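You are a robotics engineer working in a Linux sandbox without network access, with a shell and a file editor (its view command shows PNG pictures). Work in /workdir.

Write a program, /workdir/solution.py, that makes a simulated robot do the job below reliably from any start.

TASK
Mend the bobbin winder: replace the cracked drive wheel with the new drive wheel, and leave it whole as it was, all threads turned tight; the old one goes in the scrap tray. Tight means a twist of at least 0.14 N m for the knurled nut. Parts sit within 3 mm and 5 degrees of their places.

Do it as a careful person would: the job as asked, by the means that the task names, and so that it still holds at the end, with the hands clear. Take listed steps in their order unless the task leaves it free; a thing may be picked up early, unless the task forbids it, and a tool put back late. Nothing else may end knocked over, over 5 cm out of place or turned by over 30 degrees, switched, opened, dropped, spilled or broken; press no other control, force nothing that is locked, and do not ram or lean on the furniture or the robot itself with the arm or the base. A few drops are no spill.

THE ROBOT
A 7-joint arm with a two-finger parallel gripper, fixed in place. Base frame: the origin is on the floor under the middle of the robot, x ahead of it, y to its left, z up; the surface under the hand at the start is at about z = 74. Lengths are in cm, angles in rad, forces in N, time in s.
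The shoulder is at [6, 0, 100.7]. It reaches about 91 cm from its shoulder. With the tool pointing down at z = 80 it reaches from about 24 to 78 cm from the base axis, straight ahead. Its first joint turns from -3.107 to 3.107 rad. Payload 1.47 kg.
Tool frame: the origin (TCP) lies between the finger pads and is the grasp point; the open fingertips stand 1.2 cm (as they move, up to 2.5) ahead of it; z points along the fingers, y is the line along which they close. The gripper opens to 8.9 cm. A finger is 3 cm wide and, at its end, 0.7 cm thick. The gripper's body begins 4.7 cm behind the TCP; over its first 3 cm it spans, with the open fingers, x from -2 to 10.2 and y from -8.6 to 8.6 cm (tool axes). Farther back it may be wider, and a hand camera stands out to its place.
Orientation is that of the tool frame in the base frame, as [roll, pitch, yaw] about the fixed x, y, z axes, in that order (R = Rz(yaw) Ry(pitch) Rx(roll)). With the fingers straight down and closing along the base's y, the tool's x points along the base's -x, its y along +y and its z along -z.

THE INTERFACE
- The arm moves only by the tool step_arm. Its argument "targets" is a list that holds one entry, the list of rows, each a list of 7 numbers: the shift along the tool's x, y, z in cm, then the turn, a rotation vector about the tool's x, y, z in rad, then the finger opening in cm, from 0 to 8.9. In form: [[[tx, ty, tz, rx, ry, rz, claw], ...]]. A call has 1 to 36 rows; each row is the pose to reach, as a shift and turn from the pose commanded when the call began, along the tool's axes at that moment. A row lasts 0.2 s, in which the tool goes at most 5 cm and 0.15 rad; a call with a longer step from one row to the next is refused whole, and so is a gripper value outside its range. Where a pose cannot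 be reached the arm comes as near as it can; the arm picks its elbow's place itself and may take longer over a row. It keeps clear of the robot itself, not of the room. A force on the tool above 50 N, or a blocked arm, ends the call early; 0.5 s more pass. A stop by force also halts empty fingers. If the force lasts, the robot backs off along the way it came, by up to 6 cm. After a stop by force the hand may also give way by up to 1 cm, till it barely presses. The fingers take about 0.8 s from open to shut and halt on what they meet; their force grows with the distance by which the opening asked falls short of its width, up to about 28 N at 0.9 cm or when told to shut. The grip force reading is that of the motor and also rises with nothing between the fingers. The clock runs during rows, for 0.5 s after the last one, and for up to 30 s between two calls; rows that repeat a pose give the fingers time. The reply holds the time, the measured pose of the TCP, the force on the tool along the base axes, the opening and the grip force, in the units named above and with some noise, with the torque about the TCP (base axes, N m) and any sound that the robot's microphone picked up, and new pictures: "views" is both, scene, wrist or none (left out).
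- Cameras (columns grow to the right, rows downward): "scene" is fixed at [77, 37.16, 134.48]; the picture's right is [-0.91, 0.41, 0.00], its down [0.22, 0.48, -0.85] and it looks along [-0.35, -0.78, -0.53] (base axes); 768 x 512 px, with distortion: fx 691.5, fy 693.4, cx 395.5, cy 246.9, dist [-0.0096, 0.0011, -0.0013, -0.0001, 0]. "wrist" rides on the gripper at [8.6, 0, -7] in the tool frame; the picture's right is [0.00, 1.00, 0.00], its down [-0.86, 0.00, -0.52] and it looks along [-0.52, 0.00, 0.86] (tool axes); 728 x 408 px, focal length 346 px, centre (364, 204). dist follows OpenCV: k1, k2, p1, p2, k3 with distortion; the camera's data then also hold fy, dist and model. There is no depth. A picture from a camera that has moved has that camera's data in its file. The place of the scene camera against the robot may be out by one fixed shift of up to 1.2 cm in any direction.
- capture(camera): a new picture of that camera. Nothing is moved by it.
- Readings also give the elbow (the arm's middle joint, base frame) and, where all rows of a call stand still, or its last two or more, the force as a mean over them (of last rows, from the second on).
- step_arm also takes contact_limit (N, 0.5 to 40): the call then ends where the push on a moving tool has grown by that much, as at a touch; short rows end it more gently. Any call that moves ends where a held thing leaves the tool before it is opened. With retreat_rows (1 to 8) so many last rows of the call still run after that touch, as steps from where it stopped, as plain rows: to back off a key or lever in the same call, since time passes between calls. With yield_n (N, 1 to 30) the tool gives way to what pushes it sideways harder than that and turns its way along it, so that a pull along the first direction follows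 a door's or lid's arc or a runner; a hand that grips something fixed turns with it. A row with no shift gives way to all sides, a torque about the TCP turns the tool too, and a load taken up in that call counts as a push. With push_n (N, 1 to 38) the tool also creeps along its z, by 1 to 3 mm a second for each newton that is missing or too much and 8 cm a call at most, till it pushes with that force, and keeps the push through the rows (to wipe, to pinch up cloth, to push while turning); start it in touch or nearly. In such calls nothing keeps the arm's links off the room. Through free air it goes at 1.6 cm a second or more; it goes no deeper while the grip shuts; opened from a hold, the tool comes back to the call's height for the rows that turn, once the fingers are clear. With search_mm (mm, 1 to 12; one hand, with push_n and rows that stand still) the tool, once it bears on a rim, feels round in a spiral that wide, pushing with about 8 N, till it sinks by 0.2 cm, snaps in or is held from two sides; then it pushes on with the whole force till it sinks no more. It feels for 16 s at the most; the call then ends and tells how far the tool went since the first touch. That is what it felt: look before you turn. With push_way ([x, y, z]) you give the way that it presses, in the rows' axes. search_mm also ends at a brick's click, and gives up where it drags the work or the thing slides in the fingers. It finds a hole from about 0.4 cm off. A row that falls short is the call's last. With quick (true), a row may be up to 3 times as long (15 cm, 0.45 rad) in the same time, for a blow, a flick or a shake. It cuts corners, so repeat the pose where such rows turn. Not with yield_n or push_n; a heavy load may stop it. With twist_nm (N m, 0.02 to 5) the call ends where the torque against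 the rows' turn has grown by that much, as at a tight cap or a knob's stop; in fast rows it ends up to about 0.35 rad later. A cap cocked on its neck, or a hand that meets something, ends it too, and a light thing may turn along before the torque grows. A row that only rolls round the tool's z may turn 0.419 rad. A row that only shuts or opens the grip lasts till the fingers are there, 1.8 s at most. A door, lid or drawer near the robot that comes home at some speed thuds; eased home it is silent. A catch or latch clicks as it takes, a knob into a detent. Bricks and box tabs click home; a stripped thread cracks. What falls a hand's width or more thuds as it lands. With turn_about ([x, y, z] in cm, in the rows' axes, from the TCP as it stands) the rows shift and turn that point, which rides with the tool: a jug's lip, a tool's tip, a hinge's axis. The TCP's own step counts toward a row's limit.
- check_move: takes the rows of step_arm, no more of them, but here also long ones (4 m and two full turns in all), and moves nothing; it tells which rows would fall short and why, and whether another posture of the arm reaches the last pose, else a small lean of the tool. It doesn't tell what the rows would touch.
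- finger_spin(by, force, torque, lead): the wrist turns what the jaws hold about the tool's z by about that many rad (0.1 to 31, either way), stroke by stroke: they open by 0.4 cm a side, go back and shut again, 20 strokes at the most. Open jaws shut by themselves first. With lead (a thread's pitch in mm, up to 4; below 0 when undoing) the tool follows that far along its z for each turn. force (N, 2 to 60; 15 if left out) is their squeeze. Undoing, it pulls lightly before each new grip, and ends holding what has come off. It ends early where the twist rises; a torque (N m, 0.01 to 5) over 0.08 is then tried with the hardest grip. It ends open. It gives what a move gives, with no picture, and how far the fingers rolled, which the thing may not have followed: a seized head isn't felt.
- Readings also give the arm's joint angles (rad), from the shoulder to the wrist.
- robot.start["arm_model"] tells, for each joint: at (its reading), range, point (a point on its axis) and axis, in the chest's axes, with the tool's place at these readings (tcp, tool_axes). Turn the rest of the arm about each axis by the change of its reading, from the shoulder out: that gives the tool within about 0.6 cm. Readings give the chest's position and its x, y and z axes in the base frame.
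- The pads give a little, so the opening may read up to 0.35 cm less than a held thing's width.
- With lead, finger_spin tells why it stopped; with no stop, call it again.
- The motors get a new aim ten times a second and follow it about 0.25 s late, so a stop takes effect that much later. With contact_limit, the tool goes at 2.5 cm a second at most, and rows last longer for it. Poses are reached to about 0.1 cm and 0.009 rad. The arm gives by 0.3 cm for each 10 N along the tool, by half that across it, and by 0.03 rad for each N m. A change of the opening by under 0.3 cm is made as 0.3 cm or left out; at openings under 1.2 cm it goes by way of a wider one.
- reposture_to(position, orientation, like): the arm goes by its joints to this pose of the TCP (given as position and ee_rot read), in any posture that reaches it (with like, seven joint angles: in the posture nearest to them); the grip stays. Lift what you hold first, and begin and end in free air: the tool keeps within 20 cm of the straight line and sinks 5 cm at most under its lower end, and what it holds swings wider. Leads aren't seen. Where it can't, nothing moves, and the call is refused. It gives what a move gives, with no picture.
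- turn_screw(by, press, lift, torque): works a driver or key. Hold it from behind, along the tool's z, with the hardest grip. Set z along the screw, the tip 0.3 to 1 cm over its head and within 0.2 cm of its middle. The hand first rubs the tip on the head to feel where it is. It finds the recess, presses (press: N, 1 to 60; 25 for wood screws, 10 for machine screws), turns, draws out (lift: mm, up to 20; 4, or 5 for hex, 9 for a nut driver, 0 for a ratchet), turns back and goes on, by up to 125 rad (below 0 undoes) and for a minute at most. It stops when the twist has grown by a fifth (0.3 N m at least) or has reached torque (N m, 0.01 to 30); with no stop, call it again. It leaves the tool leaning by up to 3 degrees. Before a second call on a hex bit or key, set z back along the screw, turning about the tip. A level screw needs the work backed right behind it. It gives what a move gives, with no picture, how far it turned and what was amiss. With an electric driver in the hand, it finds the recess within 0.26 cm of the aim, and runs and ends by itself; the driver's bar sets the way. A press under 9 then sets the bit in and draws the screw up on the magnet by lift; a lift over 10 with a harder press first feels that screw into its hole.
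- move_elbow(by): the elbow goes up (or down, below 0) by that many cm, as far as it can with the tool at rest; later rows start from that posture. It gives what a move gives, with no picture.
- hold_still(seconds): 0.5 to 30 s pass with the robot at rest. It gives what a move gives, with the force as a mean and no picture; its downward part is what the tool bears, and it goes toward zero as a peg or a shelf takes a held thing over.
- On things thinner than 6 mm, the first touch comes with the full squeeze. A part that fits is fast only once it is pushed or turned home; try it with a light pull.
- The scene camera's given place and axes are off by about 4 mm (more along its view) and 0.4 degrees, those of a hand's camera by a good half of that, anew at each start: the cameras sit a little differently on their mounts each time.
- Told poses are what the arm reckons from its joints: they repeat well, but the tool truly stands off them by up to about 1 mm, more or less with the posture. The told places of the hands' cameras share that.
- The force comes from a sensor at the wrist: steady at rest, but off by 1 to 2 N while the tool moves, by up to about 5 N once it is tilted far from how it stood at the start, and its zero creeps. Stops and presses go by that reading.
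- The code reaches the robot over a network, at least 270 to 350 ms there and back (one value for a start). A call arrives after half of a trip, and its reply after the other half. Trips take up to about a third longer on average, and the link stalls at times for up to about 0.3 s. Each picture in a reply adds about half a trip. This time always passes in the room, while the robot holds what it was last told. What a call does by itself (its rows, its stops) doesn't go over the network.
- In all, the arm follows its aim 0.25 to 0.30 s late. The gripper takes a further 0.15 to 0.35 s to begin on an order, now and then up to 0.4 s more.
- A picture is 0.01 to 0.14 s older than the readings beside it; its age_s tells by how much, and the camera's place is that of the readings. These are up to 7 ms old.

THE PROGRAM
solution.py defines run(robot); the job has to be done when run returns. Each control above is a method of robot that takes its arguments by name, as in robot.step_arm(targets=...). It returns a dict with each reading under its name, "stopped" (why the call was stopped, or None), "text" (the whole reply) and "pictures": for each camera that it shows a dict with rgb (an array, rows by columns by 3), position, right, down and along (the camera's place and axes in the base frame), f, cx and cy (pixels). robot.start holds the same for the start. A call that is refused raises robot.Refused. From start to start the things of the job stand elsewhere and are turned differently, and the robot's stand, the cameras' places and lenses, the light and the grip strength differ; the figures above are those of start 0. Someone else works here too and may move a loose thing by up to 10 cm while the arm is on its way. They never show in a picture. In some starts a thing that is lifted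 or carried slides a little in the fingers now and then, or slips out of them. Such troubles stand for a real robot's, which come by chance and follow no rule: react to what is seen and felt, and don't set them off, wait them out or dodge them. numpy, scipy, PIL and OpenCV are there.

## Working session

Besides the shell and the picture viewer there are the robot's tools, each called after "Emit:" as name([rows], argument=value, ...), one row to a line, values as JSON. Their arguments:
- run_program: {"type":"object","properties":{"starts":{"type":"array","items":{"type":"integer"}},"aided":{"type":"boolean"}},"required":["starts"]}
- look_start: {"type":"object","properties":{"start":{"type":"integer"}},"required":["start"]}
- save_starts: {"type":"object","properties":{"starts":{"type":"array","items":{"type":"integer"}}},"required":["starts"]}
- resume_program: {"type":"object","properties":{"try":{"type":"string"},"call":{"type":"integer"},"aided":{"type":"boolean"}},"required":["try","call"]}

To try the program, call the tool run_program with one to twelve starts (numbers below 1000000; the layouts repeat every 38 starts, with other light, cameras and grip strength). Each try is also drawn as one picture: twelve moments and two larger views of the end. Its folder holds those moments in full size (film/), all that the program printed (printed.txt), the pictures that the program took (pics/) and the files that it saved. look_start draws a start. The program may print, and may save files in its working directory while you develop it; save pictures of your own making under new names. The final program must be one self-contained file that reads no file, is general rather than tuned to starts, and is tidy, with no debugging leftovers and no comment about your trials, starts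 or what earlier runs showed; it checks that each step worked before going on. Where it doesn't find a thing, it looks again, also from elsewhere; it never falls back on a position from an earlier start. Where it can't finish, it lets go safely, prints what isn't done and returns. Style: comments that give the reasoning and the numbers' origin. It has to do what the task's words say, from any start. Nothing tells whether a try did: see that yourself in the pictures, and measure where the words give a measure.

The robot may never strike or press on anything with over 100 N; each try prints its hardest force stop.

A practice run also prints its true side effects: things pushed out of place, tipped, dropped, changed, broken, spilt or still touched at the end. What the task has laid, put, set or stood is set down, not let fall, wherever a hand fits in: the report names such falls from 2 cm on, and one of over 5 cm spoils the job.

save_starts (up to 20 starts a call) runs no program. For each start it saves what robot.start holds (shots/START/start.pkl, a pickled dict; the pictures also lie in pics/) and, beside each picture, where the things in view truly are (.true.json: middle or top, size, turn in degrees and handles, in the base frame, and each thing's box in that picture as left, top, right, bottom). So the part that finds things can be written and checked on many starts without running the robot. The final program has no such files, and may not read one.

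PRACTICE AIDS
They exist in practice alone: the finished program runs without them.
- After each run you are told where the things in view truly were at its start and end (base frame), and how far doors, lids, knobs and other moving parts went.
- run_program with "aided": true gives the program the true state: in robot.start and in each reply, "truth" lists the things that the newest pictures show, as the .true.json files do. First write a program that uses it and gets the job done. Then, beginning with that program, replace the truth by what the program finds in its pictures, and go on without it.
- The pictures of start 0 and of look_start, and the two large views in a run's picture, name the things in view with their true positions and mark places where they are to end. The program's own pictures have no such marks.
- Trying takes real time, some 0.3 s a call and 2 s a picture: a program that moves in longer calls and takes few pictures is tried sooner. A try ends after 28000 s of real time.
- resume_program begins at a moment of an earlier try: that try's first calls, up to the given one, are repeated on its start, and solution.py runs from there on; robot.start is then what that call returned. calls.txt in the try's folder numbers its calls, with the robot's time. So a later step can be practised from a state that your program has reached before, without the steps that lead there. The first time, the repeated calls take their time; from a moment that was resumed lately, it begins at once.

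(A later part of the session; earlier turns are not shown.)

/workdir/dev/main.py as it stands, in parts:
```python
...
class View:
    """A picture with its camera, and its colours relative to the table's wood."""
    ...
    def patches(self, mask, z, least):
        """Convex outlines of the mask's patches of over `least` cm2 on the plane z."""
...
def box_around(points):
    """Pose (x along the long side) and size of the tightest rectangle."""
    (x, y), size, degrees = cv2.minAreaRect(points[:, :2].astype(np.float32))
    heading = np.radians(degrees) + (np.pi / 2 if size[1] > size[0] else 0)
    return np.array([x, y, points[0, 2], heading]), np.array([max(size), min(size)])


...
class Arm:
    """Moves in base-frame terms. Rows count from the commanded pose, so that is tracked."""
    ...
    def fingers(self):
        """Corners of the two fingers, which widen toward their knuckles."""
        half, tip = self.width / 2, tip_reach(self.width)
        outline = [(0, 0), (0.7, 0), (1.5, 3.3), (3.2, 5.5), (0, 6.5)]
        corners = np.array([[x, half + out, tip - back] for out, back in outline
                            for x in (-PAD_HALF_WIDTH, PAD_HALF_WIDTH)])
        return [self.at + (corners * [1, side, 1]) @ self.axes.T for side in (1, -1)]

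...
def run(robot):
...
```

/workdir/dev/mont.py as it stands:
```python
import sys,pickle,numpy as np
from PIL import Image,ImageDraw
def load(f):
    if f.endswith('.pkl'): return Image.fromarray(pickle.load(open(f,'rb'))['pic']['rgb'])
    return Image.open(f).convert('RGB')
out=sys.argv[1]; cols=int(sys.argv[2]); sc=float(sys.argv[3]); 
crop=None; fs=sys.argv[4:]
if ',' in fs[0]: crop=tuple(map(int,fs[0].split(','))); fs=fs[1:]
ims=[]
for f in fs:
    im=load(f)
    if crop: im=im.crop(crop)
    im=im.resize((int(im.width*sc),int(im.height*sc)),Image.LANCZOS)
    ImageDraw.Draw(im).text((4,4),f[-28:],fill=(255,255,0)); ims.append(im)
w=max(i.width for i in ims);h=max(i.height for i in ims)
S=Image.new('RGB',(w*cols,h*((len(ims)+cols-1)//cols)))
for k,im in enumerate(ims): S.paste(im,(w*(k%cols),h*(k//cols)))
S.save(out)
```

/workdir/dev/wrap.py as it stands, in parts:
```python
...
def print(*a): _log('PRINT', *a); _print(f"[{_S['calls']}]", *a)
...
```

```bash
cd /workdir/runs && for s in 47 102 104; do echo == $s; head -30 014_start$s/log.txt | cut -c1-220; head -8 014_start$s/joints.txt; done
```

```text
== 47
  0    0.0 retry survey
  1    0.0   case_in = [ 58.39 -41.81  79.     0.8 ]
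  1    0.0   overview [ 58.39 -41.81  79.     0.8 ]
  3    4.2     > reposture_to [44.28, -41.42, 110.04] w 8.89 F [0.2, -0.1, 0.6] Tz 0.0 
  4    4.2   case_in = [ 56.58 -42.55  79.     0.78]
  4    4.2   measure COMPLETE = [ 51.99 -47.98  80.2    1.35] q0.22
  4    4.2   measure COMPLETE = [ 60.29 -39.04  80.36   3.92] q0.78
  4    4.2   tray_in = ([ 42.38 -57.92  74.     2.32], True)
  4    4.2   part_in new [ 52.1  -31.24  76.61   0.  ] q0.95
  4    4.2   sight_winder
  6   10.2     > step_arm [54.72, -39.79, 109.97] w 8.89 F [0.5, 0.2, 0.0] Tz -0.01  out of reach, approached as far as the arm can: row 4 (row 4: the arm is stretched; short by 0.4 cm and 0.0 rad)
  6   10.2   PRINT Trying again: the place is out of reach.
  6   10.2   free_hand
  9   12.7   case_in = [ 58.13 -41.94  79.     0.79]
  9   12.7   overview [ 58.13 -41.94  79.     0.79]
 11   17.2     > reposture_to [44.23, -41.48, 109.94] w 8.89 F [-0.1, 0.3, -0.1] Tz -0.01 
 12   17.2   case_in = [ 56.57 -42.56  79.     0.79]
 12   17.2   measure COMPLETE = [ 52.05 -47.85  80.19   0.46] q0.20
 12   17.2   measure COMPLETE = [ 60.3  -39.06  80.35   3.92] q0.78
 12   17.2   tray_in = ([ 42.27 -57.83  74.     2.32], True)
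 12   17.2   part_in new [ 52.07 -31.28  76.7    0.  ] q0.93
 12   17.2   sight_winder
 14   22.6     > step_arm [54.75, -39.75, 110.08] w 8.89 F [0.6, 0.1, 0.5] Tz 0.0  out of reach, approached as far as the arm can: row 5 (row 5: the arm is stretched; short by 2.8 cm and 0.0 rad)
 14   22.6   PRINT Trying again: the place is out of reach.
 14   22.6   free_hand
 17   25.8   case_in = [ 58.11 -41.99  79.     0.8 ]
 17   25.8   overview [ 58.11 -41.99  79.     0.8 ]
 19   30.4     > reposture_to [44.2, -41.45, 109.96] w 8.89 F [0.4, 0.4, 0.2] Tz -0.01 
 20   30.4   case_in = [ 56.57 -42.54  79.     0.79]
 20   30.4   measure COMPLETE = [ 51.99 -47.98  80.2    1.37] q0.23
2 step_arm [25.88, -43.03, 110.02] yaw 180 J [-1.13 -0.01 -0.01  1.67  0.    1.48  2.  ] elbow [8.11, -4.51, 130.01]
3 reposture_to [44.28, -41.42, 110.04] yaw 178 J [-0.74  0.34 -0.11  1.23  0.04  1.58  2.33] elbow [16.31, -10.3, 126.6]
5 step_arm [44.41, -41.33, 109.97] yaw 224 J [-0.8   0.34 -0.03  1.22  0.01  1.58  1.54] elbow [16.11, -10.7, 126.61]
6 step_arm [54.72, -39.79, 109.97] yaw 224 J [-0.68  0.84 -0.02  0.4   0.02  1.9   1.68] elbow [25.6, -15.99, 116.3]
7 step_arm [54.72, -39.79, 109.97] yaw 224 J [-0.68  0.84 -0.02  0.4   0.02  1.9   1.68] elbow [25.6, -15.99, 116.3]
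8 step_arm [54.72, -39.8, 109.97] yaw 224 J [-0.68  0.84 -0.02  0.41  0.01  1.9   1.68] elbow [25.71, -16.01, 116.3]
10 step_arm [54.67, -39.76, 109.99] yaw 224 J [-0.68  0.82 -0.02  0.45  0.01  1.88  1.68] elbow [25.4, -15.69, 116.9]
11 reposture_to [44.23, -41.48, 109.94] yaw 178 J [-0.72  0.34 -0.15  1.22  0.05  1.58  2.33] elbow [16.59, -10.31, 126.59]
== 102
  0    0.0 retry survey
  1    0.0   case_in = [ 56.84 -41.79  79.     0.8 ]
  1    0.0   overview [ 56.84 -41.79  79.     0.8 ]
  3    4.2     > reposture_to [42.75, -41.18, 110.03] w 8.88 F [0.0, 0.0, 0.0] Tz 0.0 
  4    4.2   case_in = [ 56.44 -42.71  79.     0.78]
  4    4.2   measure COMPLETE = [ 51.91 -47.88  80.2    0.39] q0.23
  4    4.2   measure COMPLETE = [ 60.28 -39.24  80.1    3.92] q0.77
  4    4.2   tray_in = ([ 39.97 -54.07  74.     2.45], True)
  4    4.2   part_in new [ 66.05 -25.08  76.09  -0.  ] q0.80
  4    4.2   sight_winder
  6    9.8     > step_arm [54.78, -39.82, 109.92] w 8.88 F [0.2, 0.0, 0.0] Tz 0.0  out of reach, approached as far as the arm can: row 5 (row 5: the arm is stretched; short by 2.8 cm and 0.0 rad)
  6    9.8   PRINT Trying again: the place is out of reach.
  6    9.8   free_hand
  9   12.2   case_in = [ 56.71 -41.77  79.     0.79]
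  9   12.2   overview [ 56.71 -41.77  79.     0.79]
 11   16.1     > reposture_to [42.68, -41.1, 109.95] w 8.88 F [0.3, -0.3, 0.1] Tz 0.0 
 12   16.1   case_in = [ 56.45 -42.71  79.     0.79]
 12   16.1   measure COMPLETE = [ 51.91 -47.96  80.2    1.28] q0.23
 12   16.1   measure COMPLETE = [ 60.34 -39.26  80.07   3.92] q0.79
 12   16.1   tray_in = ([ 40.01 -54.1   74.     2.45], True)
 12   16.1   part_in new [ 66.73 -24.77  75.28   0.  ] q0.79
 12   16.1   sight_winder
 14   20.8     > step_arm [54.84, -39.71, 109.94] w 8.88 F [0.1, -0.2, 0.6] Tz 0.01  out of reach, approached as far as the arm can: row 5 (row 5: the arm is stretched; short by 2.6 cm and 0.0 rad)
 14   20.8   PRINT Trying again: the place is out of reach.
 14   20.8   free_hand
 17   23.3   case_in = [ 56.76 -41.72  79.     0.79]
 17   23.3   overview [ 56.76 -41.72  79.     0.79]
 19   27.0     > reposture_to [42.7, -41.06, 110.02] w 8.88 F [0.3, -0.1, 0.4] Tz 0.01 
 20   27.0   case_in = [ 56.41 -42.69  79.     0.79]
 20   27.0   measure COMPLETE = [ 51.9  -47.94  80.2    0.99] q0.21
2 step_arm [19.41, -39.45, 109.97] yaw 180 J [-1.24 -0.2   0.    1.88 -0.    1.47  1.9 ] elbow [5.69, 0.81, 130.52]
3 reposture_to [42.75, -41.18, 110.03] yaw 177 J [-0.76  0.29 -0.1   1.3   0.03  1.56  2.33] elbow [15.21, -9.48, 127.31]
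5 step_arm [42.81, -41.11, 109.98] yaw 224 J [-0.81  0.28 -0.04  1.3   0.01  1.56  1.52] elbow [14.99, -9.71, 127.4]
6 step_arm [54.78, -39.82, 109.92] yaw 224 J [-0.68  0.83  0.    0.43 -0.    1.89  1.68] elbow [25.53, -15.89, 116.61]
7 step_arm [54.76, -39.83, 109.94] yaw 224 J [-0.68  0.83 -0.    0.43 -0.    1.89  1.68] elbow [25.53, -15.89, 116.61]
8 step_arm [54.75, -39.79, 109.94] yaw 224 J [-0.69  0.85  0.    0.38  0.01  1.91  1.68] elbow [25.71, -16.2, 115.98]
10 step_arm [54.69, -39.75, 110.01] yaw 224 J [-0.69  0.82  0.    0.43  0.01  1.88  1.68] elbow [25.39, -15.9, 116.8]
11 reposture_to [42.68, -41.1, 109.95] yaw 177 J [-0.72  0.28 -0.15  1.31  0.04  1.55  2.33] elbow [15.29, -9.21, 127.4]
== 104
  0    0.0 retry survey
  1    0.0   case_in = [ 61.8  -36.71  79.     0.84]
  1    0.0   overview [ 61.8  -36.71  79.     0.84]
  3    3.3     > reposture_to [47.92, -37.48, 109.97] w 8.89 F [0.2, 0.2, -0.4] Tz 0.0 
  4    3.3   case_in = [ 59.78 -39.42  79.     0.79]
  4    3.3   measure COMPLETE = [ 55.24 -44.75  80.2    1.44] q0.21
  4    3.3   measure COMPLETE = [ 63.53 -35.9   80.29   3.92] q0.79
  4    3.3   tray_in = ([ 44.22 -49.88  74.     1.63], False)
  4    3.3   part_in new [ 54.87 -25.64  76.44   0.  ] q0.93
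  4    3.3   sight_winder
  6    7.7     > step_arm [57.32, -36.53, 109.94] w 8.89 F [-0.2, 0.3, -0.1] Tz 0.0  out of reach, approached as far as the arm can: row 4 (row 4: the arm is stretched; short by 0.9 cm and 0.0 rad)
  6    7.7   PRINT Trying again: the place is out of reach.
  6    7.7   free_hand
  9   10.2   case_in = [ 61.28 -36.52  79.     0.79]
  9   10.2   overview [ 61.28 -36.52  79.     0.79]
 11   13.8     > reposture_to [47.28, -37.33, 110.0] w 8.89 F [0.0, -0.1, 0.2] Tz 0.0 
 12   13.8   case_in = [ 59.82 -39.51  79.     0.78]
 12   13.8   measure COMPLETE = [ 54.96 -44.69  80.2    0.98] q0.18
 12   13.8   measure COMPLETE = [ 63.54 -35.92  80.29   3.92] q0.78
 12   13.8   tray_in = ([ 40.86 -50.14  74.     2.45], True)
 12   13.8   part_in new [ 54.87 -25.67  76.41   0.  ] q0.90
 12   13.8   sight_winder
 14   18.1     > step_arm [57.33, -36.4, 109.92] w 8.89 F [-0.4, 0.1, 0.1] Tz 0.01  out of reach, approached as far as the arm can: row 4 (row 4: the arm is stretched; short by 0.9 cm and 0.0 rad)
 14   18.1   PRINT Trying again: the place is out of reach.
 14   18.1   free_hand
 17   20.5   case_in = [ 61.47 -36.39  79.     0.8 ]
 17   20.5   overview [ 61.47 -36.39  79.     0.8 ]
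 19   24.0     > reposture_to [47.45, -37.24, 110.0] w 8.89 F [0.4, 0.2, 0.2] Tz 0.01 
 20   24.0   case_in = [ 59.86 -39.47  79.     0.78]
 20   24.0   measure COMPLETE = [ 55.28 -44.79  80.2    1.39] q0.21
2 step_arm [16.64, -36.02, 111.6] yaw 180 J [-1.26 -0.33 -0.01  1.95 -0.01  1.52  1.86] elbow [4.51, 4.41, 130.11]
3 reposture_to [47.92, -37.48, 109.97] yaw 183 J [-0.67  0.34 -0.07  1.23  0.02  1.58  2.34] elbow [17.2, -9.4, 126.61]
5 step_arm [47.81, -37.5, 110.0] yaw 225 J [-0.72  0.33 -0.01  1.24 -0.    1.58  1.63] elbow [16.68, -9.5, 126.8]
6 step_arm [57.32, -36.53, 109.94] yaw 225 J [-0.62  0.85 -0.    0.39  0.    1.9   1.74] elbow [26.71, -14.81, 116.1]
7 step_arm [57.3, -36.5, 110.03] yaw 225 J [-0.62  0.85 -0.    0.39  0.    1.9   1.74] elbow [26.7, -14.79, 116.2]
8 step_arm [57.3, -36.5, 110.03] yaw 225 J [-0.62  0.85 -0.    0.39  0.    1.9   1.74] elbow [26.7, -14.79, 116.2]
10 step_arm [57.21, -36.48, 110.01] yaw 225 J [-0.62  0.81 -0.01  0.46  0.01  1.87  1.74] elbow [26.18, -14.39, 117.1]
11 reposture_to [47.28, -37.33, 110.0] yaw 183 J [-0.62  0.3  -0.15  1.27  0.05  1.56  2.32] elbow [16.71, -8.61, 127.1]
```

```bash
cd /workdir/runs && grep -n "hover" -A14 014_start101/log.txt | cut -c1-200 | head -90; ls 014_start101/pics | head -80
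```

```text
38: 71  260.4   hover_over_tray
39- 71  260.4     roomiest = 3.76
40- 75  266.0     tray_in = ([ 36.93 -48.08  74.09   2.2 ], False)
41- 75  266.0     roomiest = 3.77
42- 78  268.9     tray_in = ([ 35.99 -48.89  74.09   2.21], False)
43- 78  268.9     roomiest = 3.78
44- 81  271.8     tray_in = ([ 35.64 -48.98  74.09   2.19], False)
45- 81  271.8     roomiest = 3.76
46- 84  274.7     tray_in = ([ 35.39 -48.63  74.09   2.18], False)
47- 84  274.7 free_hand
48- 84  274.7   park
49- 84  274.7     overview [ 49.83 -28.74  80.31   3.93]
50- 86  279.5       > reposture_to [35.84, -29.57, 110.13] w 4.41 F [-0.1, 0.4, 0.0] Tz -0.01 
51- 87  279.5     roomiest = 3.93
52- 90  285.7     set_down 74.09
000_scene.json
000_scene.png
000_wrist.json
000_wrist.png
001_scene.json
001_scene.png
004_wrist.json
004_wrist.png
009_wrist.json
009_wrist.png
013_wrist.json
013_wrist.png
019_wrist.json
019_wrist.png
025_wrist.json
025_wrist.png
037_wrist.json
037_wrist.png
071_wrist.json
071_wrist.png
075_wrist.json
075_wrist.png
078_wrist.json
078_wrist.png
080_wrist.json
080_wrist.png
090_wrist.json
090_wrist.png
093_wrist.json
093_wrist.png
097_wrist.json
097_wrist.png
100_wrist.json
100_wrist.png
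103_wrist.json
103_wrist.png
```

```bash
cd /workdir/runs && grep -n "fit_nut" -A75 014_start105/log.txt | cut -c1-260 | head -130
```

```text
78:125  352.4 retry fit_nut
79-125  352.4   find knurled
80-130  359.7     part_in knurled [ 48.27 -18.    74.12   0.  ] q0.96
81-130  359.7   find = [ 48.27 -18.    74.12   0.  ]   true [ 48.2 -18.1  74. ] tilt 0
82-130  359.7   pick knurled
83-130  359.7     roomiest = 3.93
84-134  365.1     measure nut = [ 48.25 -18.07  74.38   0.  ] q0.99
85-136  370.0     measure nut = [ 48.24 -18.03  74.07   0.  ] q0.96
86-141  379.1   line_up 3.10
87-141  379.1     sight_winder
88-144  382.9       measure WITH_WHEEL = [ 53.46 -32.05  80.28   3.93] q1.00
89-144  382.9     measure nut = [ 53.51 -32.02  86.32   0.  ] q0.95
90-144  382.9     in_hand = [ 53.51 -32.02  86.32]   true [ 53.4 -32.1  86.3] tilt 0
91-146  384.7     measure nut = [ 53.42 -32.13  83.47  -0.  ] q0.92
92-146  384.7     in_hand = [ 53.42 -32.13  83.47]   true [ 53.3 -32.2  83.4] tilt 0
93-148  386.4     measure nut = [ 52.68 -32.83  82.92  -0.  ] q0.69
94-148  386.4     in_hand = [ 52.68 -32.83  82.92]   true [ 53.4 -32.1  83.4] tilt 0
95-150  388.2     measure nut = [ 54.26 -31.25  83.8    0.  ] q0.98
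96-150  388.2     in_hand = [ 54.26 -31.25  83.8 ]   true [ 54.2 -31.3  83.8] tilt 0
97-150  388.2   line_up = [ 54.26 -31.25  83.8 ]
98-151  393.1   > step_arm [54.3, -31.12, 85.14] w 2.48 F [0.2, 0.7, 0.6] Tz -0.01 stopped in row 17: touch by as much as was asked; the commanded pose now lies on the r
99-152  393.1   measure nut = [ 54.22 -31.25  82.55   0.  ] q0.87
100-152  393.1   in_hand = [ 54.22 -31.25  82.55]   true [ 54.2 -31.3  82.5] tilt 0
101-157  419.7   > finger_spin [53.45, -32.01, 85.1] w 0.0 F [0.4, 0.5, 0.1] Tz -0.01 the grip shut on nothing fingers rolled: 1.571
102-164  434.9   PRINT Trying again: the nut is not there to touch.
103-164  434.9   free_hand
104-166  437.6   find knurled
105-166  437.6     overview [ 53.46 -32.05  80.28]
106-169  444.1       > reposture_to [39.48, -32.71, 109.96] w 8.88 F [0.2, 0.5, 0.1] Tz -0.01 
107-170  444.1     part_in knurled [ 57.51 -36.54  75.09  -0.  ] q0.73
108-170  444.1   find = [ 57.51 -36.54  75.09  -0.  ]   true [ 54.4 -36.2  79.5] tilt 90
109-170  444.1   pick knurled
110-170  444.1     roomiest = 4.72
111-175  453.9     measure nut = [ 56.39 -34.47  74.75   0.  ] q0.16
112-175  453.9   PRINT Trying again: the knurled nut is not where it was.
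113-175  453.9   free_hand
114-177  457.0   find knurled
115-182  463.1     part_in knurled None
116-182  463.1     overview [ 57.51 -36.54  75.09]
117-184  468.7       > reposture_to [43.48, -36.9, 110.08] w 8.88 F [0.1, 0.8, 0.0] Tz -0.02 
118-185  468.7     part_in knurled None
119-185  468.7     overview [ 70.56 -45.8   75.09]
120-187  470.7     part_in knurled None
121-187  470.7     overview [ 66.77 -23.49  75.09]
122-189  474.7       > reposture_to [53.39, -27.08, 109.99] w 8.88 F [0.4, 0.9, -0.2] Tz -0.02 
123-190  474.7     part_in knurled None
124-190  474.7     overview [ 44.46 -27.28  75.09]
125-192  478.5       > reposture_to [30.39, -27.6, 109.96] w 8.88 F [0.1, 0.9, 0.1] Tz -0.04 
126-193  478.5     part_in knurled [ 58.62 -37.15  75.11  -0.  ] q0.72
127-193  478.5   find = [ 58.62 -37.15  75.11  -0.  ]   true [ 54.4 -36.2  79.5] tilt 90
128-193  478.5   pick knurled
129-193  478.5     roomiest = 5.50
130-195  484.8     > step_arm [57.16, -36.56, 109.96] w 8.88 F [0.3, 0.8, 0.0] Tz -0.02  out of reach, approached as far as the arm can: row 10 (row 10: the arm is stretched; short by 1.7 cm and 0.0 rad)
131-195  484.8   PRINT Trying again: the place is out of reach.
132-195  484.8   free_hand
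133-197  487.2   find knurled
134-199  490.5     > step_arm [57.31, -36.52, 109.85] w 8.88 F [0.2, 0.7, -0.1] Tz -0.02  out of reach, approached as far as the arm can: row 1 (row 1: the arm is stretched; short by 1.5 cm and 0.0 rad)
135-199  490.5   PRINT Trying again: the place is out of reach.
136-199  490.5   free_hand
137-201  493.0   find knurled
138-202  494.1     > step_arm [57.3, -36.51, 109.77] w 8.88 F [0.5, 0.2, 0.0] Tz -0.01  out of reach, approached as far as the arm can: row 1 (row 1: the arm is stretched; short by 1.4 cm and 0.0 rad)
139-202  494.1   PRINT Trying again: the place is out of reach.
140-202  494.1   free_hand
141-204  496.9 free_hand
142-206  499.4 PRINT Stopped, as the place is out of reach. Not done: tightening the nut.
```

```bash
cd /workdir && ls runs/014_start105/pics | tr '\n' ' '; cat runs/014_start105/calls.txt | sed -n 140,152p | cut -c1-150; python dev/mont.py /tmp/a.png 2 1 runs/014_start101/pics/075_wrist.png runs/014_start101/pics/078_wrist.png runs/014_start101/pics/080_wrist.png runs/014_start101/pics/004_wrist.png
```

```text
000_scene.json 000_scene.png 000_wrist.json 000_wrist.png 001_scene.json 001_scene.png 004_wrist.json 004_wrist.png 010_wrist.json 010_wrist.png 013_wrist.json 013_wrist.png 019_wrist.json 019_wrist.png 025_wrist.json 025_wrist.png 038_wrist.json 038_wrist.png 078_wrist.json 078_wrist.png 082_wrist.json 082_wrist.png 085_wrist.json 085_wrist.png 087_wrist.json 087_wrist.png 096_wrist.json 096_wrist.png 106_wrist.json 106_wrist.png 111_wrist.json 111_wrist.png 114_wrist.json 114_wrist.png 118_wrist.json 118_wrist.png 120_wrist.json 120_wrist.png 128_wrist.json 128_wrist.png 130_wrist.json 130_wrist.png 132_wrist.json 132_wrist.png 135_wrist.json 135_wrist.png 137_wrist.json 137_wrist.png 139_wrist.json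 139_wrist.png 145_wrist.json 145_wrist.png 150_wrist.json 150_wrist.png 154_wrist.json 154_wrist.png 157_wrist.json 157_wrist.png 165_wrist.json 165_wrist.png 167_wrist.json 167_wrist.png 169_wrist.json 169_wrist.png 171_wrist.json 171_wrist.png 174_wrist.json 174_wrist.png 194_wrist.json 194_wrist.png 199_wrist.json 199_wrist.png 206_wrist.json 206_wrist.png 210_wrist.json 210_wrist.png 213_wrist.json 213_wrist.png 216_wrist.json 216_wrist.png 219_wrist.json 219_wrist.png 140 376.9 s step_arm
141 379.1 s step_arm
142 380.9 s step_arm
143 382.9 s step_arm
144 383.3 s capture
145 384.7 s step_arm
146 385.1 s capture
147 386.4 s step_arm
148 386.8 s capture
149 388.2 s step_arm
150 388.6 s capture
151 393.1 s step_arm
152 393.6 s capture
```

View /tmp/a.png

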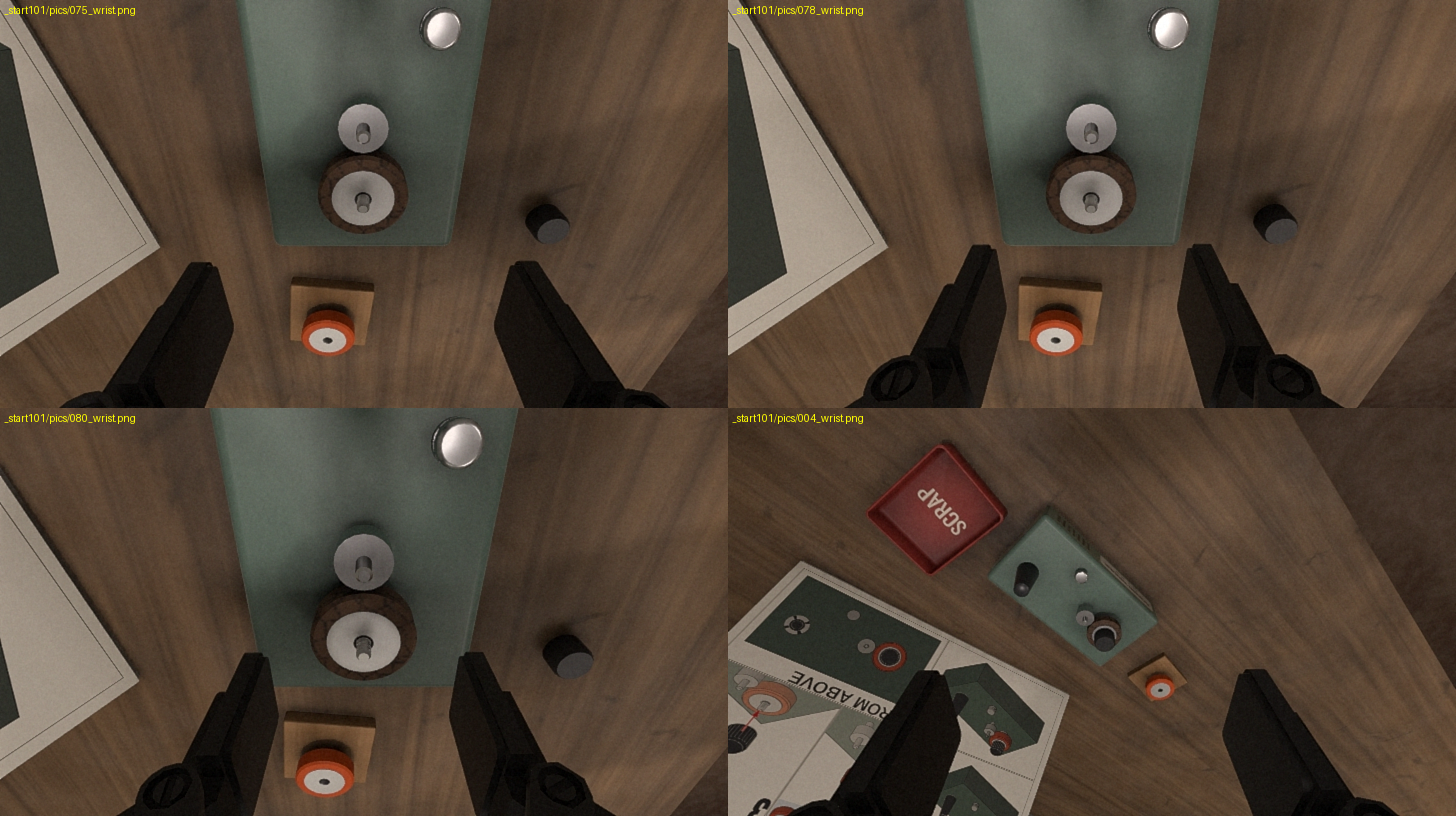

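```bash
cd /workdir && cat > dev/lib.py <<'EOF'
import glob, os, json, pickle, re, sys, numpy as np
from PIL import Image
sys.path.insert(0, '/workdir/dev')
def caps(run):
    """call number -> (png, meta)"""
    d = f'/workdir/runs/{run}'
    metas = sorted(glob.glob(d + '/meta_*.pkl'), key=lambda f: int(re.findall(r'(\d+)\.pkl', f)[0]))
    pics = sorted((f for f in glob.glob(d + '/pics/*.png') if not os.path.basename(f).startswith('000')), key=lambda f: int(os.path.basename(f).split('_')[0]))
    pics = pics[len(pics) - len(metas):]
    return {int(re.findall(r'(\d+)\.pkl', m)[0]): (p, m) for p, m in zip(pics, metas)}
def load(run, call):
    p, m = caps(run)[call]
    j = json.load(open(p[:-4] + '.json')); j['rgb'] = np.array(Image.open(p).convert('RGB'))
    return j, pickle.load(open(m, 'rb'))
def view(M, run, call):
    pic, meta = load(run, call)
    class A: pass
    a = A(); a.width, a.at, a.axes = meta['w'], meta['at'], meta['axes']
    return M.View(pic, meta['mount'], M.Arm.fingers(a)), meta
if __name__ == '__main__':
    # lib.py out cols scale [crop] run:call,call ...
    import subprocess
    args = sys.argv[1:]; fs = []; head = []
    for a in args:
        if ':' in a:
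            r, cs = a.split(':'); c = caps(r); fs += [c[int(k)][0] for k in cs.split(',')]
        else: head.append(a)
    subprocess.run(['python', '/workdir/dev/mont.py'] + head + fs)
EOF
python dev/lib.py /tmp/a.png 2 1 014_start101:75,78,81,84; python dev/lib.py /tmp/b.png 2 2 200,120,528,340 014_start105:144,146,148,150; cat runs/014_start101/pics/004_wrist.json
```

```text
{"position": [24.72, -30.56, 116.98], "right": [-0.0059, 1.0, 0.0], "down": [0.8548, 0.005, 0.5191], "along": [0.5191, 0.0031, -0.8548], "f": 345.8, "cx": 364.0, "cy": 204.0, "age_s": 0.105}
```

View /tmp/a.png

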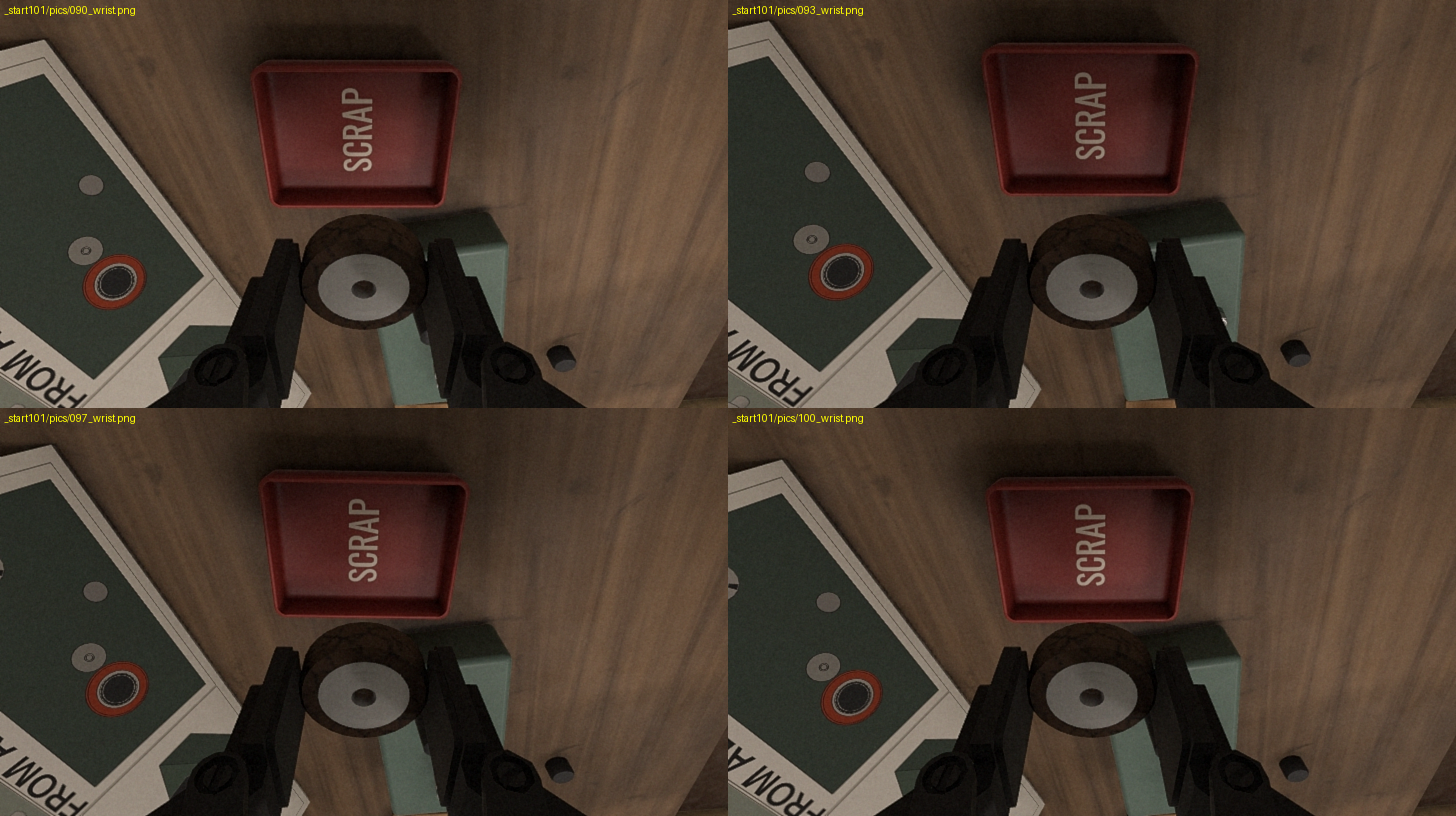

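View /tmp/b.png

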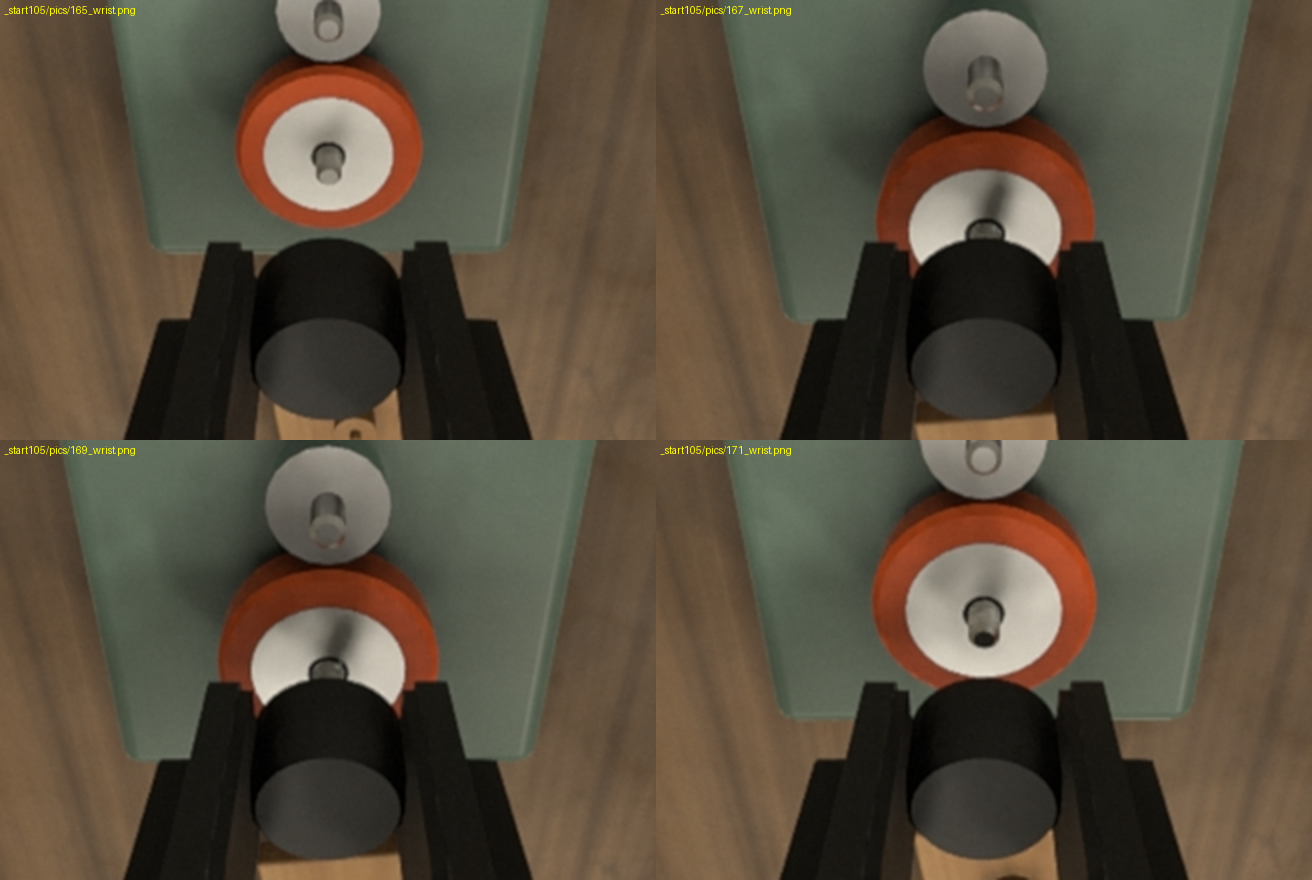

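```bash
cd /workdir && cat > /tmp/t.py <<'EOF'
import sys; sys.path.insert(0,'/workdir/dev')
import lib, main as M, numpy as np, cv2
from PIL import Image
v,meta=lib.view(M,'014_start101',75)
print(meta['truth']['scrap tray'])
for y in range(55,215,6): print(y, v.colour[y,400].round(2), v.crimson[y,400], '  ', v.colour[y,265].round(2))
for p in v.patches(v.crimson,77.09,30): print(M.box_around(p[1]))
red,blue,light=np.moveaxis(v.colour,2,0)
o=np.dstack([v.crimson, (red>0.2)&(blue>0.0), (red>0.3)])*255
Image.fromarray(o.astype(np.uint8)).save('/tmp/a.png')
EOF
python /tmp/t.py; sed -n 1,200p runs/014_start109/log.txt | cut -c1-200 | sed -n 20,75p
```

```text
{'name': 'scrap tray', 'centre': [36.4, -48.4, 75.5], 'size': [10.0, 13.0, 3.0], 'yaw': -144.0, 'tilt': 0, 'foot_top_z': [74.0, 77.0]}
55 [ 0.06 -0.17 -1.8 ] False    [ 0.06 -0.08 -1.16]
61 [ 0.3   0.08 -1.03] False    [ 0.22  0.01 -1.08]
67 [ 0.66  0.06 -1.11] False    [ 0.66  0.07 -1.11]
73 [ 0.44  0.13 -0.93] True    [ 0.79  0.07 -1.49]
79 [ 0.41  0.18 -0.87] True    [ 0.84 -0.01 -1.69]
85 [ 0.4   0.13 -0.81] True    [ 1.02  0.06 -1.8 ]
91 [ 0.38  0.13 -0.74] True    [ 0.92  0.04 -1.63]
97 [ 0.38  0.13 -0.67] True    [ 0.85  0.01 -1.45]
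103 [ 0.4   0.11 -0.63] True    [ 0.81  0.06 -1.3 ]
109 [ 0.39  0.14 -0.53] True    [ 0.86  0.08 -1.28]
115 [ 0.4   0.16 -0.5 ] True    [ 0.91 -0.02 -1.28]
121 [ 0.41  0.19 -0.42] True    [ 0.85  0.08 -1.14]
127 [ 0.39  0.18 -0.36] True    [ 0.82  0.05 -1.04]
133 [ 0.39  0.15 -0.32] True    [ 0.83  0.03 -1.01]
139 [ 0.39  0.16 -0.31] True    [ 0.82  0.1  -0.95]
145 [ 0.39  0.18 -0.29] True    [ 0.72  0.08 -0.77]
151 [ 0.39  0.19 -0.26] True    [ 0.61  0.1  -0.55]
157 [ 0.36  0.18 -0.2 ] True    [ 0.49  0.13 -0.33]
163 [ 0.32  0.17 -0.19] True    [ 0.43  0.13 -0.25]
169 [ 0.29  0.18 -0.17] True    [ 0.38  0.1  -0.27]
175 [ 0.27  0.18 -0.2 ] True    [ 0.27  0.05 -0.26]
181 [ 0.26  0.21 -0.19] True    [ 0.14  0.03 -0.18]
187 [ 0.62  0.15 -1.05] False    [ 0.07  0.04 -0.13]
193 [ 0.98  0.11 -1.76] False    [ 0.03  0.   -0.15]
199 [ 0.93  0.01 -1.52] False    [ 0.01 -0.01 -0.08]
205 [ 0.53  0.15 -0.45] True    [ 0.02 -0.   -0.05]
211 [-0.04  0.11 -0.34] False    [ 0.01 -0.03 -0.02]
(array([ 36.92490005, -48.08492279,  77.09      ,   2.19748008]), array([13.02371788,  8.67730522]))
(array([ 35.38946152, -48.58152008,  77.09      ,   2.19283859]), array([11.95351219,  8.11346054]))
 29   43.0 retry remove_nut
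 29   43.0   sight_winder
 32   45.3     measure COMPLETE = [ 46.37 -39.29  80.22   3.93] q0.97
 39  122.0   > finger_spin [46.33, -39.24, 84.78] w 3.8 F [0.2, -0.1, 0.2] Tz 0.0  fingers rolled: -17.453
 43  197.2   > finger_spin [46.39, -39.3, 84.99] w 3.89 F [-0.2, 0.0, 0.3] Tz 0.0  fingers rolled: -17.453
 48  214.9   > finger_spin [46.31, -39.25, 85.59] w 2.59 F [0.0, 0.0, 0.0] Tz 0.01 it has come off its thread and is still held fingers rolled: -4.887
 50  218.5   park
 50  218.5     roomiest = 3.93
 53  225.4     > step_arm [34.38, -29.64, 88.94] w 0.0 F [-0.2, -0.1, 0.1] Tz 0.02 stopped in row 6: the held thing left the tool; the commanded pose is now the measured one heard: thud
 53  225.4   PRINT Trying again: the knurled nut slipped out of the fingers.
 53  225.4   free_hand
 55  228.4   find knurled
 55  228.4     overview [ 46.36 -39.3   80.23]
 58  235.1       > reposture_to [32.42, -37.51, 110.02] w 8.87 F [-0.1, -0.1, 0.0] Tz 0.02 
 59  235.1     part_in knurled None
 59  235.1     overview [ 57.83 -50.46  80.23]
 61  239.2       > reposture_to [43.89, -48.66, 110.04] w 8.87 F [-0.2, -0.1, -0.1] Tz 0.01 
 62  239.2     part_in knurled None
 62  239.2     overview [ 57.52 -27.83  80.23]
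 64  243.3       > reposture_to [43.67, -29.87, 110.04] w 8.87 F [0.1, 0.0, 0.1] Tz 0.02 
 65  243.3     part_in knurled None
 65  243.3     overview [ 34.9  -28.14  80.23]
 67  247.8       > reposture_to [21.06, -26.38, 110.04] w 8.87 F [0.0, -0.1, -0.2] Tz 0.01 
 68  247.8     part_in knurled None
 68  247.8     overview [ 35.2  -50.76  80.23]
 70  252.5       > reposture_to [22.28, -45.29, 110.04] w 8.87 F [0.1, -0.1, -0.3] Tz 0.02 
 71  252.5     part_in knurled None
 71  252.5 free_hand
 73  255.8 PRINT Stopped, as the knurled nut is not to be seen. Not done: taking the nut off, scrapping the cracked wheel, fitting the new wheel, tightening the nut.
```

View /tmp/a.png

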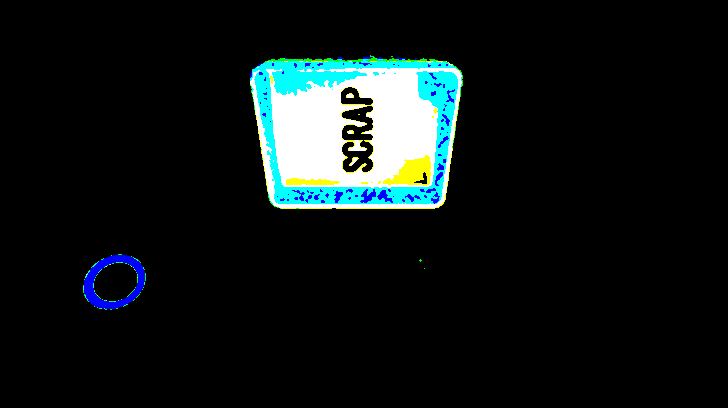

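```bash
cd /workdir && grep -n "askew" -B14 -A5 runs/014_start7/log.txt | cut -c1-200; tail -12 runs/014_start74/log.txt | cut -c1-200; grep -h "part_in crack" runs/014_start74/log.txt
```

```text
75-116  326.4 retry fit_nut
76-116  326.4   find knurled
77-121  333.3     part_in knurled [ 44.32 -14.43  74.2    0.  ] q0.93
78-121  333.3   find = [ 44.32 -14.43  74.2    0.  ]   true [ 44.3 -14.5  74. ] tilt 0
79-121  333.3   pick knurled
80-121  333.3     roomiest = 3.94
81-125  338.4     measure nut = [ 44.26 -14.52  74.48   0.  ] q0.96
82-127  343.2     measure nut = [ 44.21 -14.53  74.27  -0.04] q0.89
83-131  351.1   line_up 3.10
84-131  351.1     sight_winder
85-134  354.9       measure WITH_WHEEL = [ 49.8  -28.57  80.32   3.94] q0.98
86-134  354.9     measure nut = [ 49.76 -28.58  86.24  -0.  ] q0.97
87-134  354.9     in_hand = [ 49.76 -28.58  86.24]   true [ 49.8 -28.6  86.2] tilt 0
88-136  356.6     measure nut = [ 49.32 -29.04  82.29   0.01] q0.53
89:136  356.6   PRINT Trying again: the knurled nut sits askew in the fingers.
90-136  356.6   free_hand
91-136  356.6     park
92-136  356.6       roomiest = 3.94
93-138  360.3       set_down 74.03
94-140  368.9         > step_arm [44.36, -14.41, 76.82] w 2.49 F [0.1, 0.3, 0.6] Tz -0.03 stopped in row 13: touch by as much as was asked; the commanded pose now lies on the r
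150  372.6     in_hand = [ 56.96 -35.74  83.32]   true [ 57.  -35.7  83.3] tilt 0
150  372.6   line_up = [ 56.96 -35.74  83.32]
151  376.6   > step_arm [56.94, -35.71, 85.09] w 2.59 F [-0.5, -0.5, -0.1] Tz 0.01 stopped in row 13: touch by as much as was asked; the commanded pose now lies on the r
152  376.6   measure nut = [ 56.88 -35.76  82.34  -0.  ] q0.97
152  376.6   in_hand = [ 56.88 -35.76  82.34]   true [ 56.9 -35.7  82.2] tilt 0
156  443.9   > finger_spin [56.91, -35.68, 84.9] w 3.89 F [-0.3, -0.6, 0.0] Tz 0.0  fingers rolled: 17.104
163  513.3   > finger_spin [56.89, -35.67, 84.65] w 3.79 F [-0.5, 0.0, 0.3] Tz -0.01  fingers rolled: 17.104
167  543.4   > finger_spin [56.91, -35.66, 84.53] w 3.79 F [-0.5, -0.2, 0.1] Tz 0.0 the twist at the wrist rose to the torque asked for fingers rolled: 3.246
174  556.4   > step_arm [56.97, -35.74, 85.95] w 1.2 F [-0.5, 0.1, 0.3] Tz 0.0 stopped in row 24: touch by as much as was asked; the commanded pose now lies on the r
175  557.4   feel_nut_top = 83.46
175  557.4 free_hand
177  559.9 PRINT The new wheel is on, the nut is tight and the cracked wheel is in the scrap tray.
 91  287.3     part_in cracked [ 34.49 -51.97  74.61  -0.  ] q0.95
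```

```bash
cd /workdir && cat > /tmp/t.py <<'EOF'
import pickle, glob, json, numpy as np
s=pickle.load(open('shots/0/start.pkl','rb')) if glob.glob('shots/0/start.pkl') else pickle.load(open(sorted(glob.glob('shots/*/start.pkl'))[0],'rb'))
am=s['arm_model']; print(json.dumps(am)[:1800])
rows=[]
for f in glob.glob('shots/*/pics/*scene*.true.json'):
    t=json.load(open(f)); t=t if isinstance(t,list) else t.get('things',t)
    d={x['name']:x for x in t}
    st=int(f.split('/')[1])
    r=lambda n: np.hypot(d[n]['centre'][0]-6,d[n]['centre'][1]) if n in d else 0
    rows.append((round(r('new drive wheel'),1),round(r('knurled nut'),1),round(r('scrap tray'),1),st,d.get('new drive wheel',{}).get('centre')))
for r in sorted(rows)[::-1][:14]: print(r)
print(max(r[1] for r in rows), max(r[2] for r in rows))
EOF
python /tmp/t.py; python dev/lib.py /tmp/a.png 2 1 014_start109:59,65,68,71 014_start105:175,182
```

```text
{"at": [-1.42663, -0.40998, 0.00541, 2.31867, 0.00192, 1.23342, 1.71845], "range": [[-3.05433, 3.05433], [-2.02458, 2.05949], [-3.05433, 3.05433], [-0.05236, 3.15905], [-3.05433, 3.05433], [-1.65806, 3.10669], [-3.05433, 3.05433]], "point": [[6.0, 0.0, 0.0], [6.0, 0.0, 0.0], [4.32, 11.56, 26.87], [5.04, 6.8, 28.96], [10.21, -27.7, 24.92], [10.21, -27.7, 24.92], [11.33, -35.21, 15.21]], "axis": [[0.0, 0.0, 1.0], [0.9896, 0.1436, 0.0], [-0.0572, 0.3945, 0.9171], [0.9889, 0.1485, -0.0022], [0.1394, -0.9331, -0.3316], [0.989, 0.1479, -0.0003], [-0.0004, 0.0005, -1.0]], "slides": [false, false, false, false, false, false, false], "tcp": [11.33, -35.2, 0.24], "tool_axes": [[-1.0, -0.0008, 0.0004], [-0.0008, 1.0, 0.0005], [-0.0004, 0.0005, -1.0]]}
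(np.float64(71.4), np.float64(63.3), np.float64(60.7), 34, [72.0, -27.3, 76.8])
(np.float64(68.8), np.float64(64.7), 0, 8, [71.9, -19.9, 76.8])
(np.float64(68.6), np.float64(62.2), np.float64(57.4), 20, [68.0, -29.3, 76.8])
(np.float64(67.3), np.float64(67.1), np.float64(63.3), 16, [66.3, -29.8, 76.8])
(np.float64(66.7), np.float64(58.4), 0, 35, [69.9, -19.0, 76.8])
(np.float64(65.2), np.float64(67.1), 0, 26, [66.3, -24.9, 76.8])
(np.float64(65.0), np.float64(58.4), 0, 10, [67.7, -20.3, 76.8])
(np.float64(64.9), np.float64(68.1), np.float64(60.8), 12, [67.6, -20.4, 76.8])
(np.float64(64.6), np.float64(62.2), 0, 36, [65.6, -24.9, 76.8])
(np.float64(62.3), np.float64(67.1), 0, 1, [63.9, -23.0, 76.8])
(np.float64(61.7), np.float64(67.1), 0, 23, [63.3, -23.0, 76.8])
(np.float64(61.4), np.float64(57.3), np.float64(62.5), 29, [64.3, -19.4, 76.8])
(np.float64(61.4), np.float64(57.3), np.float64(57.3), 14, [62.6, -23.7, 76.8])
(np.float64(61.3), np.float64(61.5), np.float64(59.0), 13, [62.1, -24.7, 76.8])
68.1 65.6
```

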